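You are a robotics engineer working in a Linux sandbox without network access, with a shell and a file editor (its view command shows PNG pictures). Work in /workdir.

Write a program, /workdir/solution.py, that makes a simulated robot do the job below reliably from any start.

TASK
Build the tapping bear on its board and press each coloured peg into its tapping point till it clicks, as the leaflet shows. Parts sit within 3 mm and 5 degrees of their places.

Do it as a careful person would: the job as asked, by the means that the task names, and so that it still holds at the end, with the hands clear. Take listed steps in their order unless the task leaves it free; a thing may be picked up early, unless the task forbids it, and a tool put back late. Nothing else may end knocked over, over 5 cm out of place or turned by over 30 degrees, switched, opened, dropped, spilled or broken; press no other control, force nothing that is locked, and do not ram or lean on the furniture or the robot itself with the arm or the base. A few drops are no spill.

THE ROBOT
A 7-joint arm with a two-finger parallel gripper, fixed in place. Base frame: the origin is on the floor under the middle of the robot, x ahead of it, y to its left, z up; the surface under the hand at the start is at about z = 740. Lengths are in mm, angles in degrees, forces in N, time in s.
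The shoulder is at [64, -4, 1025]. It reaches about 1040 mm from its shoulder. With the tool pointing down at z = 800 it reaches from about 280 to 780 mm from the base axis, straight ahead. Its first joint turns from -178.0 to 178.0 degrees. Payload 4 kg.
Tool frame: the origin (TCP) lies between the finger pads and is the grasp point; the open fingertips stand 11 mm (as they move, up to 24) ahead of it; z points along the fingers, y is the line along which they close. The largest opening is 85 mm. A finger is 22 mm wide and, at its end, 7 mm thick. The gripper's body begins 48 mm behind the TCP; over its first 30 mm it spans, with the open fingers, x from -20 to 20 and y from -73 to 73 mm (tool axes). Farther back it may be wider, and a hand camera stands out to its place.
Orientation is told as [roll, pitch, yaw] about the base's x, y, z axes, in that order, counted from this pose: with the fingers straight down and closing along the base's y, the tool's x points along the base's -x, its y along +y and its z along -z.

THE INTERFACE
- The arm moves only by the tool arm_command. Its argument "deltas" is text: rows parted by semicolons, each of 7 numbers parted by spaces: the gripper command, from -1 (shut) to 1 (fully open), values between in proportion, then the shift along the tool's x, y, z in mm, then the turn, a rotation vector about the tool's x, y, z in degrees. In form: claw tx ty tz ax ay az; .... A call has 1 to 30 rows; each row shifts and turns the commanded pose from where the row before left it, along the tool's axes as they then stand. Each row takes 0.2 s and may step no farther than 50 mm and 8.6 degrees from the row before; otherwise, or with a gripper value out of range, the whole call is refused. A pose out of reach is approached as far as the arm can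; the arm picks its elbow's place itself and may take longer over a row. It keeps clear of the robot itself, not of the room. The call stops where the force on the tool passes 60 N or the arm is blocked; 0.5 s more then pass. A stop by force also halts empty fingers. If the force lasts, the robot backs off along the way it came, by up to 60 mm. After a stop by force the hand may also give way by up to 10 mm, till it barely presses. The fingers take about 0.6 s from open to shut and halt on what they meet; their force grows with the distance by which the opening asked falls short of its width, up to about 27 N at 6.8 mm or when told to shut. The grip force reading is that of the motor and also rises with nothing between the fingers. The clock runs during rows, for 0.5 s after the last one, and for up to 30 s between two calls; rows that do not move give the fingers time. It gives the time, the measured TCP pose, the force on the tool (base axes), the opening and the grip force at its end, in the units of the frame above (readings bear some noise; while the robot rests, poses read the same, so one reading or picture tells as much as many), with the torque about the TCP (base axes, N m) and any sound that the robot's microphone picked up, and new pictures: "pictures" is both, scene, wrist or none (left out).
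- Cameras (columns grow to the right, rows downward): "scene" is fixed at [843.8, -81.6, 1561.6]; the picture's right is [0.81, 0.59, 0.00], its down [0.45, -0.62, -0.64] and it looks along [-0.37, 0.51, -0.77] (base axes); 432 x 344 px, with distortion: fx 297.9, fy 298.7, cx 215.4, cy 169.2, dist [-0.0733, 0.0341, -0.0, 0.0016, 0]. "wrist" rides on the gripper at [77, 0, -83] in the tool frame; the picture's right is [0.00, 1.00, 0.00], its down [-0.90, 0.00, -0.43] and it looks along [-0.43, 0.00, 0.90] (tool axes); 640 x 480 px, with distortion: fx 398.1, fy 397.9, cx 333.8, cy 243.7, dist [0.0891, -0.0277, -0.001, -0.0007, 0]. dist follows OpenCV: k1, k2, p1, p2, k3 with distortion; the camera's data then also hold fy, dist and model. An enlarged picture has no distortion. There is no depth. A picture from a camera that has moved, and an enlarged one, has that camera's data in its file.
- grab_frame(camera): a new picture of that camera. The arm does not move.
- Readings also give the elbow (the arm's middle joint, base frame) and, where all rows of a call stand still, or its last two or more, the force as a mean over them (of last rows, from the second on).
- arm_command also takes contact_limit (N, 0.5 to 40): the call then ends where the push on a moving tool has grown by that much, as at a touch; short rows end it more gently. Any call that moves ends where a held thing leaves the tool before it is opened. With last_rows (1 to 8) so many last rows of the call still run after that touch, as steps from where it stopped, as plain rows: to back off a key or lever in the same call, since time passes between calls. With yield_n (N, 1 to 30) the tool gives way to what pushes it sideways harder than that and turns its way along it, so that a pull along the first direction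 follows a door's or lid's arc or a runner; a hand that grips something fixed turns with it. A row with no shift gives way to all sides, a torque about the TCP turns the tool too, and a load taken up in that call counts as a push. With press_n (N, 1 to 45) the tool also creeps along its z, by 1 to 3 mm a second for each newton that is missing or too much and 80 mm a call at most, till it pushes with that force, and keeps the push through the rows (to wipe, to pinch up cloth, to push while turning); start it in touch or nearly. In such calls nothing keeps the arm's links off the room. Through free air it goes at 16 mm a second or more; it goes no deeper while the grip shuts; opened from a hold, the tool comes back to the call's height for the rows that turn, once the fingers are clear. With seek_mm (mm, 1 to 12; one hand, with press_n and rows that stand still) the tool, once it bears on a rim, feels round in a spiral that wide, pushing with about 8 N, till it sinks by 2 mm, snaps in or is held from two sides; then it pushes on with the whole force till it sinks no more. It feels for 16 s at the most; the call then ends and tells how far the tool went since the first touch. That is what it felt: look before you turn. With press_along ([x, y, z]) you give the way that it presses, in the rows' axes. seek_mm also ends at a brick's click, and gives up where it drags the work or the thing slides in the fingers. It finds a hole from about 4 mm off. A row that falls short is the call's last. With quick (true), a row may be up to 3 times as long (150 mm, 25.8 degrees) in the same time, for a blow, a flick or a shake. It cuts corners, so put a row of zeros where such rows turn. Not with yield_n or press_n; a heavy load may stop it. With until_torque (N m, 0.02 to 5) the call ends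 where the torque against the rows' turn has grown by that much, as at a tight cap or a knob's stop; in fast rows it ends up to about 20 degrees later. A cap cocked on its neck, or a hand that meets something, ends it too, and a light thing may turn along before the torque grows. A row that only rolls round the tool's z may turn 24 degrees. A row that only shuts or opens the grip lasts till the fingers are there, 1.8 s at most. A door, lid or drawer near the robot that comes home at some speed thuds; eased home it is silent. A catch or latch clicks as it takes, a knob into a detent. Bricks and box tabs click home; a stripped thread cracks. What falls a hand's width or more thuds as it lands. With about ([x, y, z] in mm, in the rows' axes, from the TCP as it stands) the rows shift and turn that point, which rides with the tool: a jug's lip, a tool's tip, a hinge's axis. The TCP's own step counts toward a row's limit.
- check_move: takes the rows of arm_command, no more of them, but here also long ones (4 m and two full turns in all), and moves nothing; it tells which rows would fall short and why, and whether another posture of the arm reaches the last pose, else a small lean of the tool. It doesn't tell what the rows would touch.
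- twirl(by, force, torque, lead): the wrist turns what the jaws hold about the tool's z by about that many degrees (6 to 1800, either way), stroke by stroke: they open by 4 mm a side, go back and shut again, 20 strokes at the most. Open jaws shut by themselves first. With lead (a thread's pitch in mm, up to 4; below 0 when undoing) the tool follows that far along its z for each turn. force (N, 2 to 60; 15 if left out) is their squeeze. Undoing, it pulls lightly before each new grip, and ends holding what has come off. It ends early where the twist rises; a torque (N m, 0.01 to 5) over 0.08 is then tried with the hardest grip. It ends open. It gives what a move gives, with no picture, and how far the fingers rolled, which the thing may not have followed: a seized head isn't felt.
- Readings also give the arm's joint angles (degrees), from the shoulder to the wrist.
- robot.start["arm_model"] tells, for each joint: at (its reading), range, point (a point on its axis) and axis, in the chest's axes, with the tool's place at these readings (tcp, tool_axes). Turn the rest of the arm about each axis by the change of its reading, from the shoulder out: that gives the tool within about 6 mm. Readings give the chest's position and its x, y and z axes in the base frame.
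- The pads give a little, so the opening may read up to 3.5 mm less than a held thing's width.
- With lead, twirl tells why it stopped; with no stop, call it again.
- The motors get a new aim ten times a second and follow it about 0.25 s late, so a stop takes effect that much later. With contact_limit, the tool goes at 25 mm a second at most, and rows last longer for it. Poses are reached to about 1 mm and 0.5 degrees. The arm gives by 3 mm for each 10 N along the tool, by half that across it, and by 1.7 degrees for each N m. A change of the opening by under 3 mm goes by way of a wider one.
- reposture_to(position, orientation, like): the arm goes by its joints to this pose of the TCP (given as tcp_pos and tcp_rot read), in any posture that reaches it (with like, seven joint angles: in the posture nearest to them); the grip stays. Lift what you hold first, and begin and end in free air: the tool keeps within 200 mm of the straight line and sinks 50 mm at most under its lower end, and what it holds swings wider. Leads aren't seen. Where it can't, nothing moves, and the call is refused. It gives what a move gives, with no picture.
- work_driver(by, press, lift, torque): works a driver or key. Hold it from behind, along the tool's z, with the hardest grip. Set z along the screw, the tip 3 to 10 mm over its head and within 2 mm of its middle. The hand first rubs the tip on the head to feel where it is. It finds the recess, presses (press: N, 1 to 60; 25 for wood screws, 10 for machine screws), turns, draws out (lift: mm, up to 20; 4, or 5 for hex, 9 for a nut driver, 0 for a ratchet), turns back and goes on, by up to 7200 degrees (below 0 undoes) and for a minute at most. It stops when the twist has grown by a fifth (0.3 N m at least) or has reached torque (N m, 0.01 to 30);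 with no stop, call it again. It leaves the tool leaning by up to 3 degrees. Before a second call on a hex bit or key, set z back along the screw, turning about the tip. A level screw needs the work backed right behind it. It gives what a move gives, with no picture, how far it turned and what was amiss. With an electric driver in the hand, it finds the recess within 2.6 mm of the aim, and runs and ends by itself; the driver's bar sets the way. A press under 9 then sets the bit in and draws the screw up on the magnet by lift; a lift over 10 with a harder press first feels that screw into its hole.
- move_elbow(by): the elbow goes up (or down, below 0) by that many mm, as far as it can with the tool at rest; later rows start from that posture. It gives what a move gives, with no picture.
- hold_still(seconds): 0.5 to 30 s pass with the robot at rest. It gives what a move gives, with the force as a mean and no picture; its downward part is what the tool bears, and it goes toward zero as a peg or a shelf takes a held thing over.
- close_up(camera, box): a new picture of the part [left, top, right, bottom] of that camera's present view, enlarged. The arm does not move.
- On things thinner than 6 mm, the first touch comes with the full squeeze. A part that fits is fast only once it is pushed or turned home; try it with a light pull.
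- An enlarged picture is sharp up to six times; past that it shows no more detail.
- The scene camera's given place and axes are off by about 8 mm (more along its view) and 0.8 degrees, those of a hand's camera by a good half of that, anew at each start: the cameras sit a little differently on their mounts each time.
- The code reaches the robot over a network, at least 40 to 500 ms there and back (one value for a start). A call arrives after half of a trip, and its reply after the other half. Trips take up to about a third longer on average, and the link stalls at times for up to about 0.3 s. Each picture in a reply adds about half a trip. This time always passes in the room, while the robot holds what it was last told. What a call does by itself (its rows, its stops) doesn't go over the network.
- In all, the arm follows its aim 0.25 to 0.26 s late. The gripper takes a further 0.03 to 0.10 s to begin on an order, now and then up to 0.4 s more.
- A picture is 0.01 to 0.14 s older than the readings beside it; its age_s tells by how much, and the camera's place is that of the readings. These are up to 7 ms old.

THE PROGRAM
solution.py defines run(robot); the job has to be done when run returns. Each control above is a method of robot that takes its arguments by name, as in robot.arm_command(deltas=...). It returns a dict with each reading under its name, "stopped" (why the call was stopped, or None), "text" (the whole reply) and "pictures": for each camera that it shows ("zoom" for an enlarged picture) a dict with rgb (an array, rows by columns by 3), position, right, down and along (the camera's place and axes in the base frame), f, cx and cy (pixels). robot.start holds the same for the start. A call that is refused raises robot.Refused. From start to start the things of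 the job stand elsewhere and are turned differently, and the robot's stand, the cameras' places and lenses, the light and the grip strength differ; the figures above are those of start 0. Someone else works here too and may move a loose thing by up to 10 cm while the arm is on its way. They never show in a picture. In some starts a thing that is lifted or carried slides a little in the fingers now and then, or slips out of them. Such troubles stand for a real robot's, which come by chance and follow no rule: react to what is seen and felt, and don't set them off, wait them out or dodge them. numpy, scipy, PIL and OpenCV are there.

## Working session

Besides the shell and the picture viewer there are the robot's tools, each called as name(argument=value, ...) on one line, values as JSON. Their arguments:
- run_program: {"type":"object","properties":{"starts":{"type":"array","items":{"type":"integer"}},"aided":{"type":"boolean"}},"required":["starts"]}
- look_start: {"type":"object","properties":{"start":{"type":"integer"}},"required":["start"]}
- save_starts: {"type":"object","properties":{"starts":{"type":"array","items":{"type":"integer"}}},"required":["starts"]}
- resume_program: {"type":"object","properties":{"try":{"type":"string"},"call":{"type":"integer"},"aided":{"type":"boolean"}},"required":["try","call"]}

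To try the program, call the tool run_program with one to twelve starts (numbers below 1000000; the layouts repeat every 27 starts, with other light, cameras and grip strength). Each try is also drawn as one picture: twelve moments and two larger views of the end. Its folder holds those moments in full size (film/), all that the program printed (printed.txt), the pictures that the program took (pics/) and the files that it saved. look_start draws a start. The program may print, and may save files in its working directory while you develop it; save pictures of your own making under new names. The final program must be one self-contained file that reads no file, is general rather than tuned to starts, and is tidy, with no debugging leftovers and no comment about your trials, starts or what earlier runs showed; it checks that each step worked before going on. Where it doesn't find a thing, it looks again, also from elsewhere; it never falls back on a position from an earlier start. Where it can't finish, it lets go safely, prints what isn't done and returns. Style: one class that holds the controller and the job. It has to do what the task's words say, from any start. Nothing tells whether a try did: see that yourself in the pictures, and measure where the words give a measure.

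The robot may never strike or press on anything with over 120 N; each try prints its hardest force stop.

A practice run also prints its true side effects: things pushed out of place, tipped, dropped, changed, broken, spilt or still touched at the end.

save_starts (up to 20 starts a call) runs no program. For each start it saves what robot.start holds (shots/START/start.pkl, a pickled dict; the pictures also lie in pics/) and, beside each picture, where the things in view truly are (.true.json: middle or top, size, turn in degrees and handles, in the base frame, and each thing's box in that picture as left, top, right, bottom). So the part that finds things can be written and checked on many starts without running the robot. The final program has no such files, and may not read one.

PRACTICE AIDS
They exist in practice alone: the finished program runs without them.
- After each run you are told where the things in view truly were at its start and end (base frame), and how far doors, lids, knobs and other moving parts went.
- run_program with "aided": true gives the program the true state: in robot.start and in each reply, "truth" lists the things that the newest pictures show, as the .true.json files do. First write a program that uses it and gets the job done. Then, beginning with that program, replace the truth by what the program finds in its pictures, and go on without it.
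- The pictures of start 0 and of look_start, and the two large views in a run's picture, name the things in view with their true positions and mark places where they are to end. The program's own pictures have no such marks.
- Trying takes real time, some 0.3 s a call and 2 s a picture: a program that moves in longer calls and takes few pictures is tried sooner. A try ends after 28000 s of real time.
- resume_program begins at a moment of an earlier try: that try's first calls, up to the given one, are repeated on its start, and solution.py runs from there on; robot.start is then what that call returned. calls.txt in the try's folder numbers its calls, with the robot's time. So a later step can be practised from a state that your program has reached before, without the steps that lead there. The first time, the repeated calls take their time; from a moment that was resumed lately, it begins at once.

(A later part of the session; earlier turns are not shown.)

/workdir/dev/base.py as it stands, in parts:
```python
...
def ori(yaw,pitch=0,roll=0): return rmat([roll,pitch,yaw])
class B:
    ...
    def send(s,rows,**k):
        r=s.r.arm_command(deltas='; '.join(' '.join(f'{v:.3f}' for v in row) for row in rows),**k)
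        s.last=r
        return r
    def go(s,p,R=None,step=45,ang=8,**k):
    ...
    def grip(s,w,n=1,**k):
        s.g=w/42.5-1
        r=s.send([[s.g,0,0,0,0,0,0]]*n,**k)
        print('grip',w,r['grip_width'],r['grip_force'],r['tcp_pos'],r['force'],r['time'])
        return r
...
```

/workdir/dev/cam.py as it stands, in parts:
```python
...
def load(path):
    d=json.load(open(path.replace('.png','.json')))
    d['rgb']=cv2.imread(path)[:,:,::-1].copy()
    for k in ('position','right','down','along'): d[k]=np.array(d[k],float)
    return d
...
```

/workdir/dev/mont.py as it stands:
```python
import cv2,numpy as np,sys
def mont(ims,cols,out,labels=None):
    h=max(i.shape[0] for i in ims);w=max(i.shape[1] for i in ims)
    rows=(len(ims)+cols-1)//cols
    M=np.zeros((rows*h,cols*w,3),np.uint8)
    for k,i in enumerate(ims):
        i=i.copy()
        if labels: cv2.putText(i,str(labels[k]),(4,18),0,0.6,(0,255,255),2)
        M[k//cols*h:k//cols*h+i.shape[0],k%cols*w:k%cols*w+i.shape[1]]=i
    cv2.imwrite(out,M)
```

View /workdir/dev/m1.png

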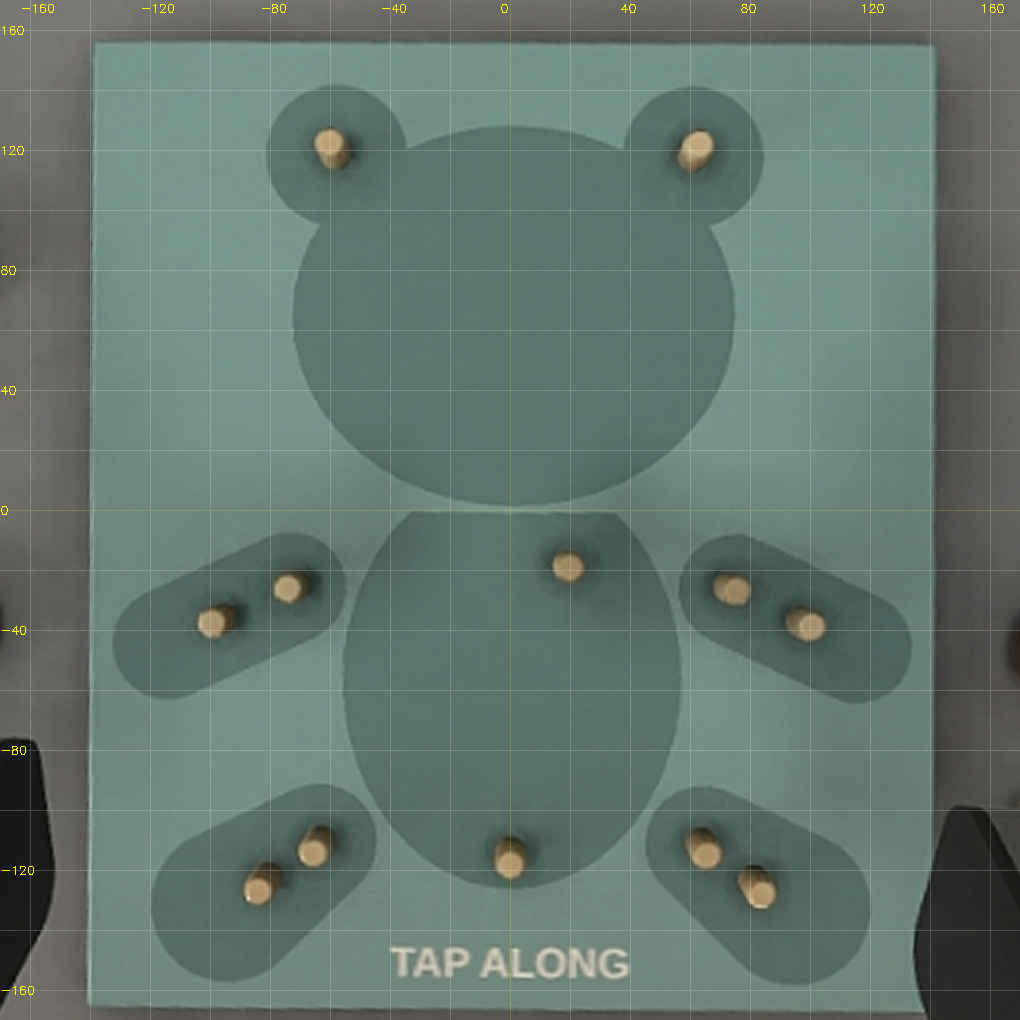

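View /workdir/dev/m2.png

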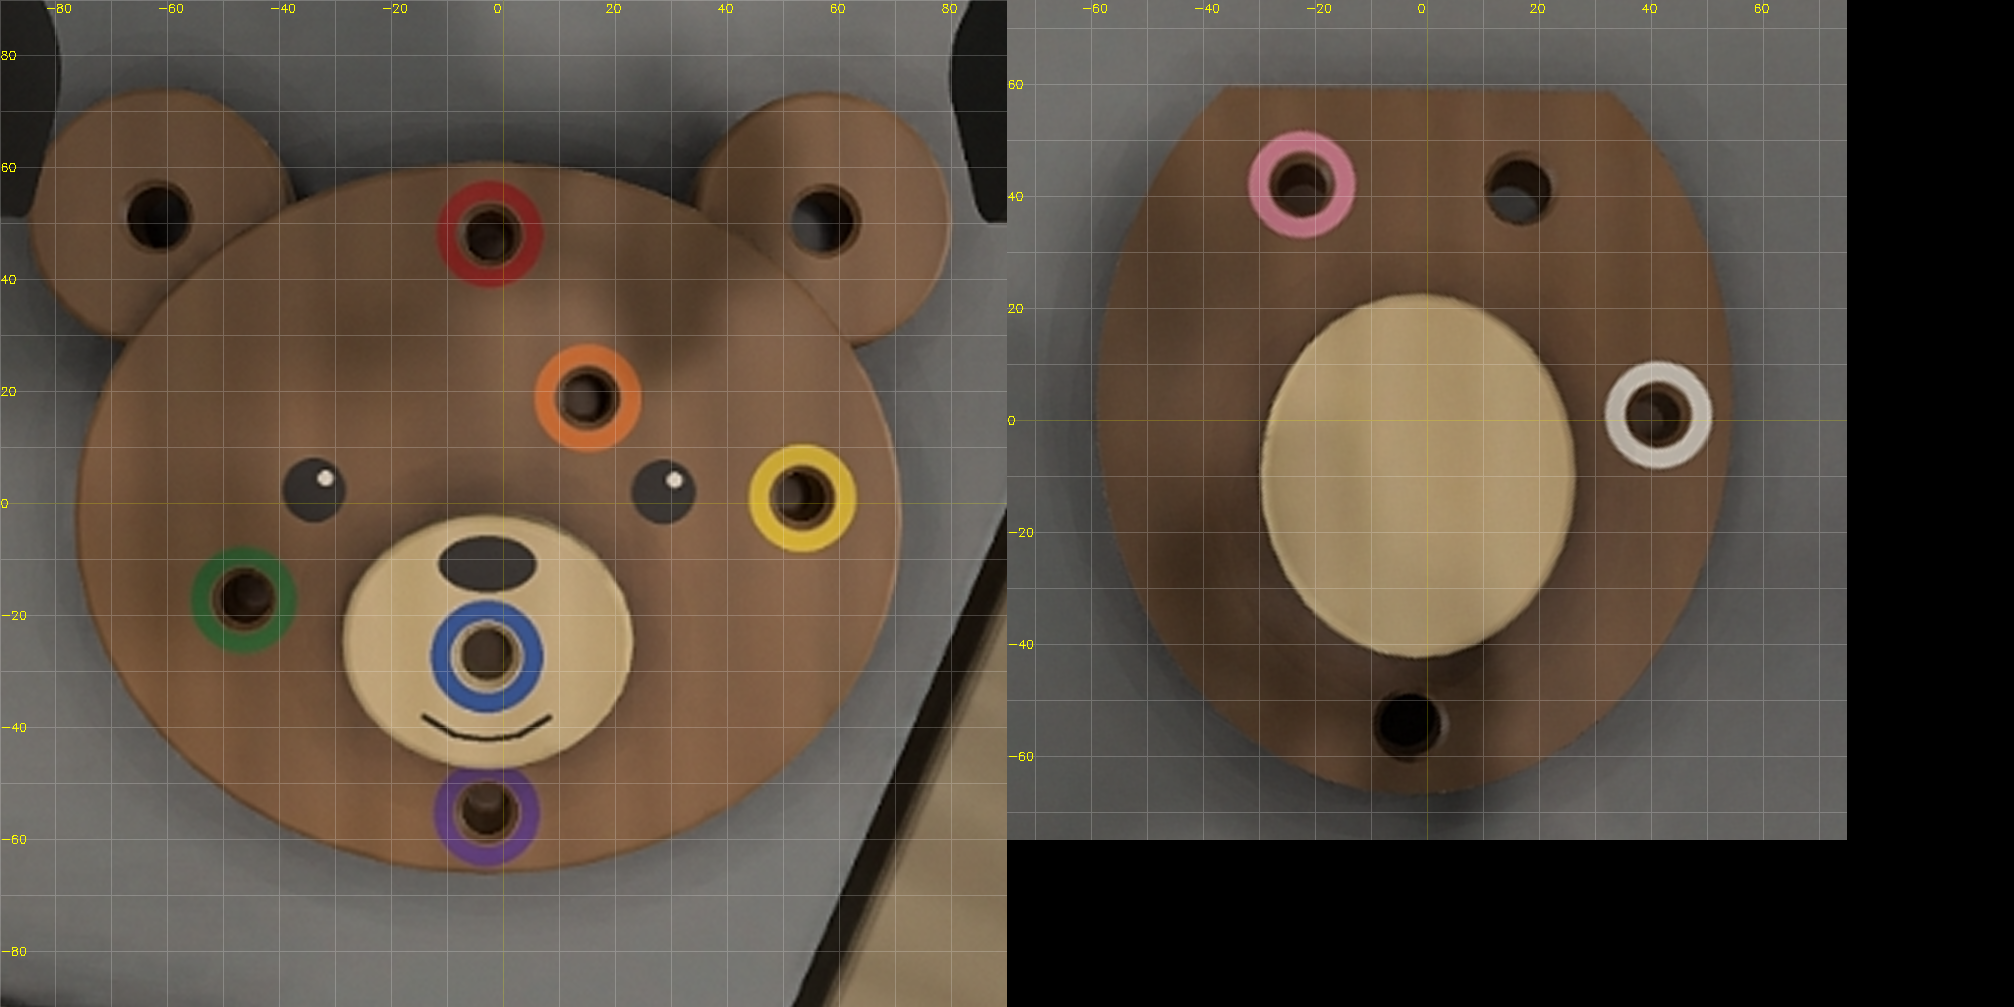

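View /workdir/dev/m3.png

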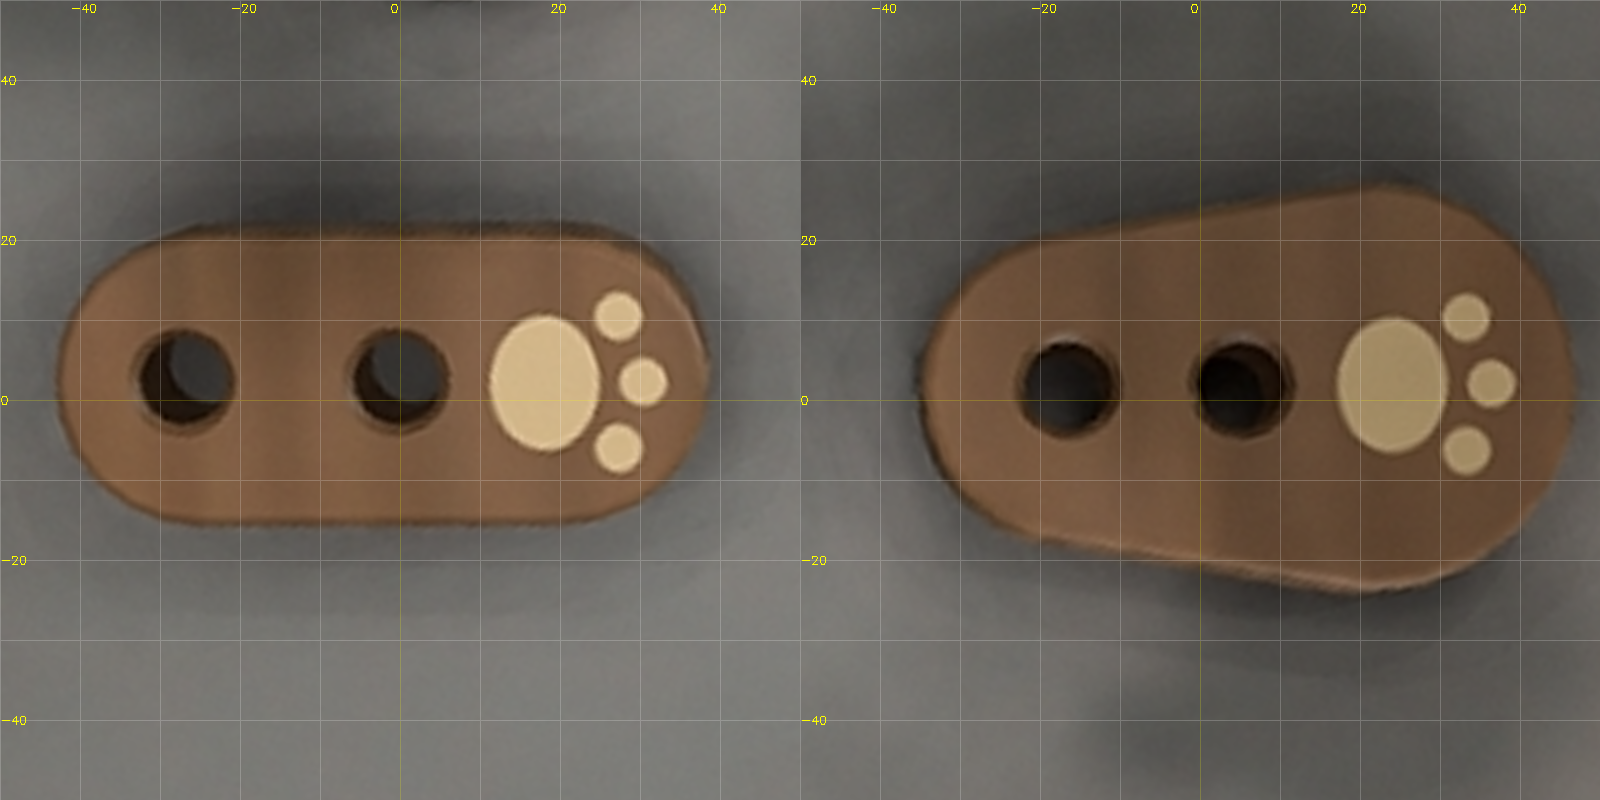

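```bash
cd /workdir; cat dev/base.py > solution.py; cat >> solution.py <<'E'
def lean(yaw,az,t):
    a=np.radians(az)
    return Rot.from_rotvec(np.array([np.sin(a),-np.cos(a),0])*t,degrees=True).as_matrix()@ori(yaw)
def run(robot):
    b=B(robot)
    log=[]
    def view(name,T,dist,yaw,az,t):
        R=lean(yaw,az,t)
        along=R@np.array([-0.38,0,0.925])
        b.go(np.array(T)-dist*along-R@np.array([77,0,-83.]),R)
        r=b.send([[b.g,0,0,0,0,0,0]]*2,pictures='wrist')
        log.append((name,r))
    Bd=[476,464,752]
    view('board',Bd,330,0,45,0)
    view('board',Bd,300,-70,45,10)
    view('board',Bd,330,-135,45,25)
    view('board',Bd,240,-135,45,0)
    view('board',Bd,300,-200,45,10)
    view('board',Bd,300,-270,45,0)
    view('board',Bd,240,-200,45,30)
    H=[343,730,756]
    view('head',H,220,-180,68,25)
    view('head',H,200,-112,68,35)
    view('head',H,210,-50,68,20)
    view('head',H,210,20,68,20)
    L=[255,550,756]
    view('limb',L,210,20,68,0)
    view('limb',L,200,-50,68,10)
    view('limb',L,190,-112,68,25)
    view('limb',L,200,-200,68,0)
    Y=[788,384,756]
    b.go([450,400,950],ori(-200,0))
    view('body',Y,210,-220,27,30)
    view('body',Y,200,-153,27,35)
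    view('body',Y,210,-80,27,28)
    view('body',Y,210,-20,27,25)
    K=[590,200,756]
    view('block',K,220,-20,20,0)
    view('block',K,220,-100,20,0)
    view('block',K,200,-160,20,25)
    view('block',K,220,-250,20,0)
    b.go([560,100,900],ori(-130,0))
    b.go([400,300,900],ori(-130,0))
    s=robot.grab_frame(camera='scene')
    for w in (85,60,36,15,0):
        b.grip(w)
        b.go([440,440,800],ori(-130,0))
        b.go([440,440,781],ori(-130,0),step=10)
        r=b.go([440,440,757],step=1.5,contact_limit=3)
        print(r['text'])
        r=b.send([[b.g,0,0,0,0,0,0]]*3);print('rest',r['tcp_pos'],r['force'])
        b.go([440,440,800])
    pickle.dump(log,open('log.pkl','wb'))
E
sed -i 's/440,440,/520,512,/g' solution.py
```

```text
(no output)
```

run_program(starts=[0], aided=true)

```text
start 0: the program ran to its end; ended at 137 s after 80 calls; force stops 0; side effects: none; picture: runs/006_start0/film.png
truly, at the start (base frame, mm): bear board middle [476.0, 464.0, 754.0], turned -41.0 degrees; bear body middle [788.0, 384.0, 754.0], turned -30.0 degrees; bear head middle [343.0, 730.0, 754.0], turned 158.0 degrees; bear arm middle [608.0, 299.0, 748.0], turned -26.0 degrees; bear arm middle [291.0, 578.0, 748.0], turned 138.0 degrees; bear leg middle [228.0, 519.0, 748.0], turned -128.0 degrees; bear leg middle [157.0, 625.0, 748.0], turned 91.0 degrees; red peg middle [650.0, 147.0, 755.0], turned -94.0 degrees; orange peg middle [641.0, 104.0, 755.0], turned -52.0 degrees; yellow peg middle [696.0, 257.0, 755.0], turned 5.0 degrees; green peg middle [491.0, 200.0, 755.0], turned 43.0 degrees; blue peg middle [665.0, 227.0, 755.0], turned -42.0 degrees; purple peg middle [514.0, 174.0, 755.0], turned 163.0 degrees; pink peg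 middle [635.0, 63.0, 755.0], turned -44.0 degrees; white peg middle [705.0, 148.0, 755.0], turned 161.0 degrees; peg block middle [569.0, 209.0, 748.0], turned -45.0 degrees
truly, at the end (base frame, mm): bear board middle [476.0, 464.0, 754.0], turned -41.0 degrees; bear body middle [788.0, 384.0, 754.0], turned -30.0 degrees; bear head middle [343.0, 730.0, 754.0], turned 158.0 degrees; bear arm middle [608.0, 299.0, 748.0], turned -26.0 degrees; bear arm middle [291.0, 578.0, 748.0], turned 138.0 degrees; bear leg middle [228.0, 519.0, 748.0], turned -128.0 degrees; bear leg middle [157.0, 625.0, 748.0], turned 91.0 degrees; red peg middle [650.0, 147.0, 755.0], turned -94.0 degrees; orange peg middle [641.0, 104.0, 755.0], turned -52.0 degrees; yellow peg middle [696.0, 257.0, 755.0], turned 5.0 degrees; green peg middle [491.0, 200.0, 755.0], turned 43.0 degrees; blue peg middle [665.0, 227.0, 755.0], turned -42.0 degrees; purple peg middle [514.0, 174.0, 755.0], turned 163.0 degrees; pink peg middle [635.0, 63.0, 755.0], turned -44.0 degrees; white peg middle [705.0, 148.0, 755.0], turned 161.0 degrees; leaflet middle [645.0, 775.0, 873.0], turned -35.0 degrees
15.5
grip_force: 0.0
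joint angles: [55.7, 68.6, 26.1, 41.0, -25.2, 74.1, 11.7]
elbow: [286.0, 319.1, 1177.2]
joints allow a turn about the tool's z of: [190.0, -180.0]
chest position: [0.0, -0.1, 1024.8]
chest axes: [[1.0, 0.0, 0.0], [0.0, 1.0, 0.0], [0.0, 0.0, 1.0]]
stopped in row 6: the force on the tool changed by as much as was asked; the commanded pose now lies on the row's line, as far along as the tool got
rest [519.7, 513.2, 778.0] [-0.3, 0.3, -0.3]
go [520. 512. 800.] -> [520.7, 511.4, 800.5] [0.1, 0.2, -130.0] [0.0, 0.3, 0.0] None [55.5, 67.0, 26.2, 40.2, -24.7, 76.2, 11.5] 128.4
grip 0 0.0 20.3 [520.8, 511.3, 799.9] [-0.2, -0.1, 0.1] 129.6
go [520. 512. 800.] -> [519.7, 511.1, 799.8] [0.0, 0.1, -130.0] [-0.3, -0.3, -0.1] None [55.6, 66.9, 26.1, 40.7, -24.7, 75.9, 11.6] 130.5
go [520. 512. 781.] -> [519.2, 512.4, 781.0] [0.0, 0.1, -130.0] [-0.5, -0.6, -0.1] None [55.7, 68.1, 25.7, 41.4, -24.7, 74.0, 11.6] 131.6
go [520. 512. 757.] -> [519.3, 511.8, 777.7] [0.1, 0.1, -130.0] [-0.8, 0.1, -0.1] stopped in row 6: the force on the tool changed by as much as was asked; the commanded pose now lies on the row's line, as far along as the tool got [55.7, 68.3, 25.6, 41.7, -24.7, 73.6, 11.7] 133.5
time: 133.5
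tcp_pos: [519.3, 511.8, 777.7]
tcp_rot: [0.1, 0.1, -130.0]
force: [-0.8, 0.1, -0.1]
torque: [-0.05, 0.04, 0.0]
grip_width: 0.0
grip_force: 20.6
joint angles: [55.7, 68.3, 25.6, 41.7, -24.7, 73.6, 11.7]
elbow: [285.5, 321.4, 1177.5]
joints allow a turn about the tool's z of: [190.0, -180.0]
chest position: [0.0, -0.1, 1024.8]
chest axes: [[1.0, 0.0, 0.0], [0.0, 1.0, 0.0], [0.0, 0.0, 1.0]]
stopped in row 6: the force on the tool changed by as much as was asked; the commanded pose now lies on the row's line, as far along as the tool got
time: 133.5
tcp_pos: [519.3, 511.8, 777.7]
tcp_rot: [0.1, 0.1, -130.0]
force: [-0.8, 0.1, -0.1]
torque: [-0.05, 0.04, 0.0]
grip_width: 0.0
grip_force: 20.6
joint angles: [55.7, 68.3, 25.6, 41.7, -24.7, 73.6, 11.7]
elbow: [285.5, 321.4, 1177.5]
joints allow a turn about the tool's z of: [190.0, -180.0]
chest position: [0.0, -0.1, 1024.8]
chest axes: [[1.0, 0.0, 0.0], [0.0, 1.0, 0.0], [0.0, 0.0, 1.0]]
stopped in row 6: the force on the tool changed by as much as was asked; the commanded pose now lies on the row's line, as far along as the tool got
rest [519.5, 511.9, 777.7] [0.3, -0.6, 0.2]
go [520. 512. 800.] -> [520.5, 512.9, 798.3] [-0.1, 0.0, -130.0] [0.4, 0.1, 0.6] None [55.3, 67.4, 25.5, 39.6, -24.2, 76.4, 11.2] 136.5
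```

```bash
cd /workdir; grep -E '^(go|grip |rest)' runs/006_start0/printed.txt | cut -c1-175; ls runs/006_start0; cat runs/006_start0/pics/002_wrist.json 2>/dev/null| head -c 600; python3 -c "
import sys,pickle;sys.path.insert(0,'dev')
from mont import *
L=pickle.load(open('runs/006_start0/log.pkl','rb'))
mont([cv2.resize(r['pictures']['wrist']['rgb'][:,:,::-1],None,fx=.5,fy=.5,interpolation=cv2.INTER_AREA) for n,r in L],6,'dev/m1.png',list(range(len(L))))
print(L[0][1]['truth'])
"
```

```text
go [427.6 464.  974.2] -> [426.4, 462.9, 973.6] [-0.2, 0.1, 0.0] [-1.0, 0.3, -0.4] None [49.8, 42.1, -3.9, 57.9, 2.7, 80.2, 126.8] 1.8
go [439.3 474.7 946.3] -> [439.7, 474.8, 946.0] [9.1, 4.1, -70.0] [0.1, -0.4, 0.3] None [59.8, 38.1, 14.7, 72.2, -9.4, 60.9, 64.6] 5.7
go [440.6 428.6 973.9] -> [440.2, 428.6, 972.9] [-0.3, 25.1, -135.1] [0.6, 0.3, -0.1] None [70.4, 25.3, 30.6, 97.0, -21.5, 37.0, 14.4] 9.5
go [486. 474. 891.] -> [486.0, 472.9, 890.7] [-0.2, -0.1, -135.1] [-0.4, 0.1, -0.6] None [58.3, 53.6, 27.1, 53.3, -22.3, 77.4, 8.7] 12.3
go [486.7 427.3 946.3] -> [486.4, 427.2, 947.2] [-9.1, 4.3, 159.6] [0.6, -0.6, 0.5] None [67.4, 41.5, 43.0, 74.1, -31.7, 65.5, -43.4] 16.1
go [476.  427.  946.5] -> [475.0, 426.9, 946.6] [0.1, 0.2, 89.9] [-0.1, -0.8, 0.4] None [69.3, 51.7, 57.7, 61.1, -41.5, 86.3, -111.5] 19.9
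go [439.6 409.4 875.4] -> [439.4, 409.0, 876.1] [-27.7, 12.1, 156.9] [-1.1, 0.2, 0.4] None [61.9, 30.3, 19.6, 112.6, -46.2, 11.9, -24.3] 23.9
go [330.4 682.6 866.3] -> [333.9, 681.5, 866.4] [-23.3, 9.2, 178.0] [0.9, 0.1, -0.4] None [82.3, 52.7, 30.3, 67.7, -36.0, 42.5, -45.8] 27.3
go [320.8 675.  839. ] -> [320.7, 675.0, 840.2] [-0.1, 35.1, -112.1] [-0.3, -1.1, 0.2] None [72.5, 48.1, 6.2, 84.4, -16.2, 13.0, 12.8] 31.0
go [326.9 696.8 861. ] -> [327.3, 696.5, 861.9] [17.5, 9.2, -48.5] [-0.2, 0.1, 0.3] None [67.1, 55.8, -4.6, 54.6, 5.3, 50.1, 58.3] 34.6
go [326.2 693.9 859.9] -> [326.1, 693.4, 860.5] [15.4, -13.4, 18.2] [0.9, -0.4, 0.9] None [61.0, 56.5, -20.1, 56.4, 22.7, 49.8, 118.8] 38.4
go [252.4 549.  867.2] -> [252.9, 549.3, 869.3] [0.3, -0.2, 19.9] [-0.2, -0.5, 0.9] None [59.9, 47.5, -21.3, 70.7, 17.2, 64.5, 117.7] 41.2
go [249.  532.8 856.4] -> [248.3, 532.2, 857.8] [8.7, 4.9, -49.8] [-0.8, 0.1, 0.3] None [68.8, 38.5, -2.7, 89.1, 2.8, 42.5, 57.1] 45.0
go [238.7 509.6 838. ] -> [239.3, 509.4, 838.8] [0.0, 25.1, -112.1] [0.2, 0.3, -0.5] None [77.4, 33.1, 8.6, 112.4, -19.0, 10.2, 14.6] 48.6
go [254.1 550.3 858. ] -> [254.2, 551.1, 858.7] [0.1, -0.3, 160.0] [-0.4, 0.2, 0.3] None [91.8, 52.0, 44.6, 72.1, -36.4, 70.0, -66.3] 53.1
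go [450. 400. 950.] -> [450.2, 399.1, 950.8] [0.0, -0.4, 160.0] [-0.4, -0.5, -0.8] None [68.3, 43.1, 46.2, 70.9, -30.6, 78.3, -44.0] 56.3
go [740.5 356.9 852.9] -> [741.9, 356.9, 854.1] [-28.0, 11.4, 137.3] [0.3, 0.1, 0.0] None [46.3, 58.4, 42.0, 66.2, -54.2, 41.3, -35.2] 59.2
go [735.1 357.1 839. ] -> [735.2, 356.5, 838.1] [-0.3, 34.9, -153.1] [1.0, 0.8, -0.1] None [38.4, 53.6, 20.6, 74.7, -40.4, 22.4, 29.5] 63.7
go [740.9 363.  854.6] -> [741.2, 363.0, 854.3] [26.8, 7.7, -78.0] [0.6, 0.5, 0.6] None [33.1, 55.1, 11.2, 61.2, -13.8, 36.9, 80.3] 67.7
go [743.6 363.7 856. ] -> [743.9, 362.8, 855.2] [18.7, -16.5, -22.8] [0.3, 0.6, -0.3] None [27.4, 57.1, -1.5, 54.9, 2.2, 43.3, 130.8] 71.2
go [583.8 202.3 876.5] -> [584.9, 203.0, 876.6] [0.3, 0.2, -20.1] [-0.2, 0.5, -0.5] None [19.2, 42.8, -3.0, 75.4, 1.9, 61.8, 137.7] 74.4
go [591.1 206.5 876.5] -> [591.5, 205.7, 876.6] [0.0, 0.1, -99.8] [0.4, -0.3, -0.1] None [30.1, 44.1, 17.4, 74.0, -13.5, 63.9, 68.8] 78.6
go [548.6 184.9 848. ] -> [549.6, 183.9, 848.7] [-0.1, 24.8, -160.1] [0.3, 0.3, -1.0] None [33.5, 31.0, 18.0, 115.2, -43.2, 13.6, 40.3] 82.3
go [592.3 193.8 876.5] -> [591.2, 192.9, 876.5] [0.0, -0.1, 109.8] [0.7, 0.8, -0.2] None [47.9, 53.1, 58.5, 76.3, -45.1, 74.8, -58.9] 86.7
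go [560. 100. 900.] -> [560.6, 98.9, 900.9] [0.1, 0.1, -129.9] [0.0, 0.0, -1.1] None [30.6, 37.1, 32.6, 86.9, -21.5, 62.2, 56.9] 91.9
go [400. 300. 900.] -> [400.2, 298.7, 902.8] [0.3, 0.0, -130.1] [1.5, 1.2, 0.6] None [63.2, 30.2, 32.5, 98.7, -18.6, 56.5, 26.1] 93.8
grip 85 85.0 0.0 [400.0, 298.4, 902.8] [0.0, 0.0, 0.2] 95.1
go [520. 512. 800.] -> [519.1, 511.4, 800.0] [0.1, -0.2, -130.1] [-0.4, -0.1, 0.5] None [56.3, 67.5, 29.0, 40.0, -27.2, 77.1, 12.2] 97.1
go [520. 512. 781.] -> [520.6, 511.3, 781.1] [0.0, 0.0, -130.0] [-0.6, 0.0, -0.5] None [56.2, 68.6, 28.4, 41.1, -27.3, 74.8, 12.6] 98.2
go [520. 512. 757.] -> [520.0, 512.0, 764.7] [0.0, 0.0, -130.0] [-0.4, -0.2, 0.6] stopped in row 14: the force on the tool changed by as much as was asked; the commanded pose 
rest [520.1, 512.1, 764.7] [0.9, 0.5, 0.8]
go [520. 512. 800.] -> [520.0, 512.3, 799.1] [0.1, 0.0, -130.0] [0.2, 0.9, 0.2] None [56.0, 67.4, 28.0, 40.1, -26.4, 76.7, 12.0] 104.8
grip 60 60.0 0.0 [519.8, 512.3, 800.3] [0.2, 0.3, -0.5] 106.7
go [520. 512. 800.] -> [519.8, 512.3, 800.3] [0.1, 0.0, -130.0] [0.5, 0.2, 0.4] None [56.0, 67.3, 28.0, 40.0, -26.4, 76.8, 12.0] 107.6
go [520. 512. 781.] -> [519.6, 512.2, 780.9] [0.0, 0.0, -130.0] [0.4, 0.3, -0.7] None [56.1, 68.5, 27.6, 40.9, -26.5, 74.7, 12.2] 108.7
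go [520. 512. 757.] -> [519.4, 511.9, 772.7] [0.0, 0.0, -130.0] [-0.2, -0.8, 1.0] stopped in row 9: the force on the tool changed by as much as was asked; the commanded pose n
rest [519.5, 512.0, 772.7] [0.7, -0.2, -0.3]
go [520. 512. 800.] -> [520.0, 511.8, 799.5] [0.1, 0.0, -130.1] [0.4, 0.2, -1.4] None [55.8, 67.3, 27.3, 40.1, -25.7, 76.6, 11.8] 113.5
grip 36 36.2 0.0 [520.3, 512.0, 799.0] [-0.7, -1.1, 0.3] 114.7
go [520. 512. 800.] -> [520.4, 512.1, 799.1] [0.0, 0.1, -130.0] [-0.5, 0.5, 0.6] None [55.8, 67.3, 27.3, 40.0, -25.7, 76.5, 11.8] 115.6
go [520. 512. 781.] -> [519.3, 512.1, 780.4] [0.0, 0.1, -130.0] [-0.2, 0.3, 0.1] None [56.0, 68.3, 26.9, 41.3, -25.8, 74.3, 12.0] 116.8
go [520. 512. 757.] -> [520.8, 511.3, 776.7] [0.0, 0.0, -130.0] [0.1, -0.5, 0.8] stopped in row 6: the force on the tool changed by as much as was asked; the commanded pose no
rest [521.0, 511.4, 776.7] [-0.4, -0.7, 0.2]
go [520. 512. 800.] -> [519.0, 513.7, 800.0] [0.1, 0.1, -130.0] [-0.7, -0.1, -0.2] None [55.8, 67.2, 26.7, 39.9, -25.2, 76.5, 11.4] 121.0
grip 15 15.5 0.0 [519.3, 513.7, 799.4] [0.2, -0.5, -0.1] 122.1
go [520. 512. 800.] -> [519.3, 513.8, 799.6] [0.0, 0.1, -130.0] [0.6, -0.8, -0.7] None [55.8, 67.3, 26.7, 39.9, -25.2, 76.5, 11.4] 123.1
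go [520. 512. 781.] -> [519.7, 512.6, 779.8] [0.0, 0.1, -130.0] [0.5, -0.3, 0.8] None [55.8, 68.4, 26.3, 41.1, -25.3, 74.2, 11.8] 124.2
go [520. 512. 757.] -> [519.6, 513.0, 777.9] [0.0, 0.1, -130.0] [-0.2, 0.3, 0.9] stopped in row 6: the force on the tool changed by as much as was asked; the commanded pose no
rest [519.7, 513.2, 778.0] [-0.3, 0.3, -0.3]
go [520. 512. 800.] -> [520.7, 511.4, 800.5] [0.1, 0.2, -130.0] [0.0, 0.3, 0.0] None [55.5, 67.0, 26.2, 40.2, -24.7, 76.2, 11.5] 128.4
grip 0 0.0 20.3 [520.8, 511.3, 799.9] [-0.2, -0.1, 0.1] 129.6
go [520. 512. 800.] -> [519.7, 511.1, 799.8] [0.0, 0.1, -130.0] [-0.3, -0.3, -0.1] None [55.6, 66.9, 26.1, 40.7, -24.7, 75.9, 11.6] 130.5
go [520. 512. 781.] -> [519.2, 512.4, 781.0] [0.0, 0.1, -130.0] [-0.5, -0.6, -0.1] None [55.7, 68.1, 25.7, 41.4, -24.7, 74.0, 11.6] 131.6
go [520. 512. 757.] -> [519.3, 511.8, 777.7] [0.1, 0.1, -130.0] [-0.8, 0.1, -0.1] stopped in row 6: the force on the tool changed by as much as was asked; the commanded pose n
rest [519.5, 511.9, 777.7] [0.3, -0.6, 0.2]
go [520. 512. 800.] -> [520.5, 512.9, 798.3] [-0.1, 0.0, -130.0] [0.4, 0.1, 0.6] None [55.3, 67.4, 25.5, 39.6, -24.2, 76.4, 11.2] 136.5
calls.txt
film
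film.png
log.pkl
pics
printed.txt
solution.py
{"position": [348.1, 461.6, 1057.6], "right": [0.0011, 1.0, 0.0008], "down": [0.9029, -0.0014, 0.4299], "along": [0.4299, 0.0003, -0.9029], "f": 398.1, "cx": 333.8, "cy": 243.7, "fy": 397.9, "dist": [0.0891, -0.0277, -0.001, -0.0007, 0], "model": "radial", "age_s": 0.138}[{'name': 'bear board', 'centre': [476.0, 464.0, 754.0], 'size': [276.0, 316.0, 28.0], 'yaw': -41.0, 'tilt': 0, 'foot_top_z': [740.0, 768.0]}, {'name': 'bear body', 'centre': [788.0, 384.0, 754.0], 'size': [110.0, 121.0, 28.0], 'yaw': -30.0, 'tilt': 0, 'foot_top_z': [740.0, 768.0]}, {'name': 'bear head', 'centre': [343.0, 730.0, 754.0], 'size': [162.0, 137.0, 28.0], 'yaw': 158.0, 'tilt': 0, 'foot_top_z': [740.0, 768.0]}, {'name': 'bear arm', 'centre': [608.0, 299.0, 748.0], 'size': [80.0, 36.0, 16.0], 'yaw': -26.0, 'tilt': 0, 'foot_top_z': [740.0, 756.0]}, {'name': 'bear arm', 'centre': [291.0, 578.0, 748.0], 'size': [80.0, 36.0, 16.0], 'yaw': 138.0, 'tilt': 0, 'foot_top_z': [740.0, 756.0]}, {'name': 'bear leg', 'centre': [228.0, 519.0, 748.0], 'size': [80.0, 50.0, 16.0], 'yaw': -128.0, 'tilt': 0, 'foot_top_z': [740.0, 756.0]}, {'name': 'bear leg', 'centre': [157.0, 625.0, 748.0], 'size': [80.0, 50.0, 16.0], 'yaw': 91.0, 'tilt': 0, 'foot_top_z': [740.0, 756.0]}, {'name': 'red peg', 'centre': [650.0, 147.0, 755.0], 'size': [15.0, 15.0, 30.0], 'yaw': -94.0, 'tilt': 0, 'foot_top_z': [740.0, 770.0]}, {'name': 'orange peg', 'centre': [641.0, 104.0, 755.0], 'size': [15.0, 15.0, 30.0], 'yaw': -52.0, 'tilt': 0, 'foot_top_z': [740.0, 770.0]}, {'name': 'yellow peg', 'centre': [696.0, 257.0, 755.0], 'size': [15.0, 15.0, 30.0], 'yaw': 5.0, 'tilt': 0, 'foot_top_z': [740.0, 770.0]}, {'name': 'green peg', 'centre': [491.0, 200.0, 755.0], 'size': [15.0, 15.0, 30.0], 'yaw': 43.0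, 'tilt': 0, 'foot_top_z': [740.0, 770.0]}, {'name': 'blue peg', 'centre': [665.0, 227.0, 755.0], 'size': [15.0, 15.0, 30.0], 'yaw': -42.0, 'tilt': 0, 'foot_top_z': [740.0, 770.0]}, {'name': 'purple peg', 'centre': [514.0, 174.0, 755.0], 'size': [15.0, 15.0, 30.0], 'yaw': 163.0, 'tilt': 0, 'foot_top_z': [740.0, 770.0]}, {'name': 'pink peg', 'centre': [635.0, 63.0, 755.0], 'size': [15.0, 15.0, 30.0], 'yaw': -44.0, 'tilt': 0, 'foot_top_z': [740.0, 770.0]}, {'name': 'white peg', 'centre': [705.0, 148.0, 755.0], 'size': [15.0, 15.0, 30.0], 'yaw': 161.0, 'tilt': 0, 'foot_top_z': [740.0, 770.0]}, {'name': 'peg block', 'centre': [569.0, 209.0, 748.0], 'size': [140.0, 70.0, 16.0], 'yaw': -45.0, 'tilt': 0, 'foot_top_z': [740.0, 756.0]}]
```

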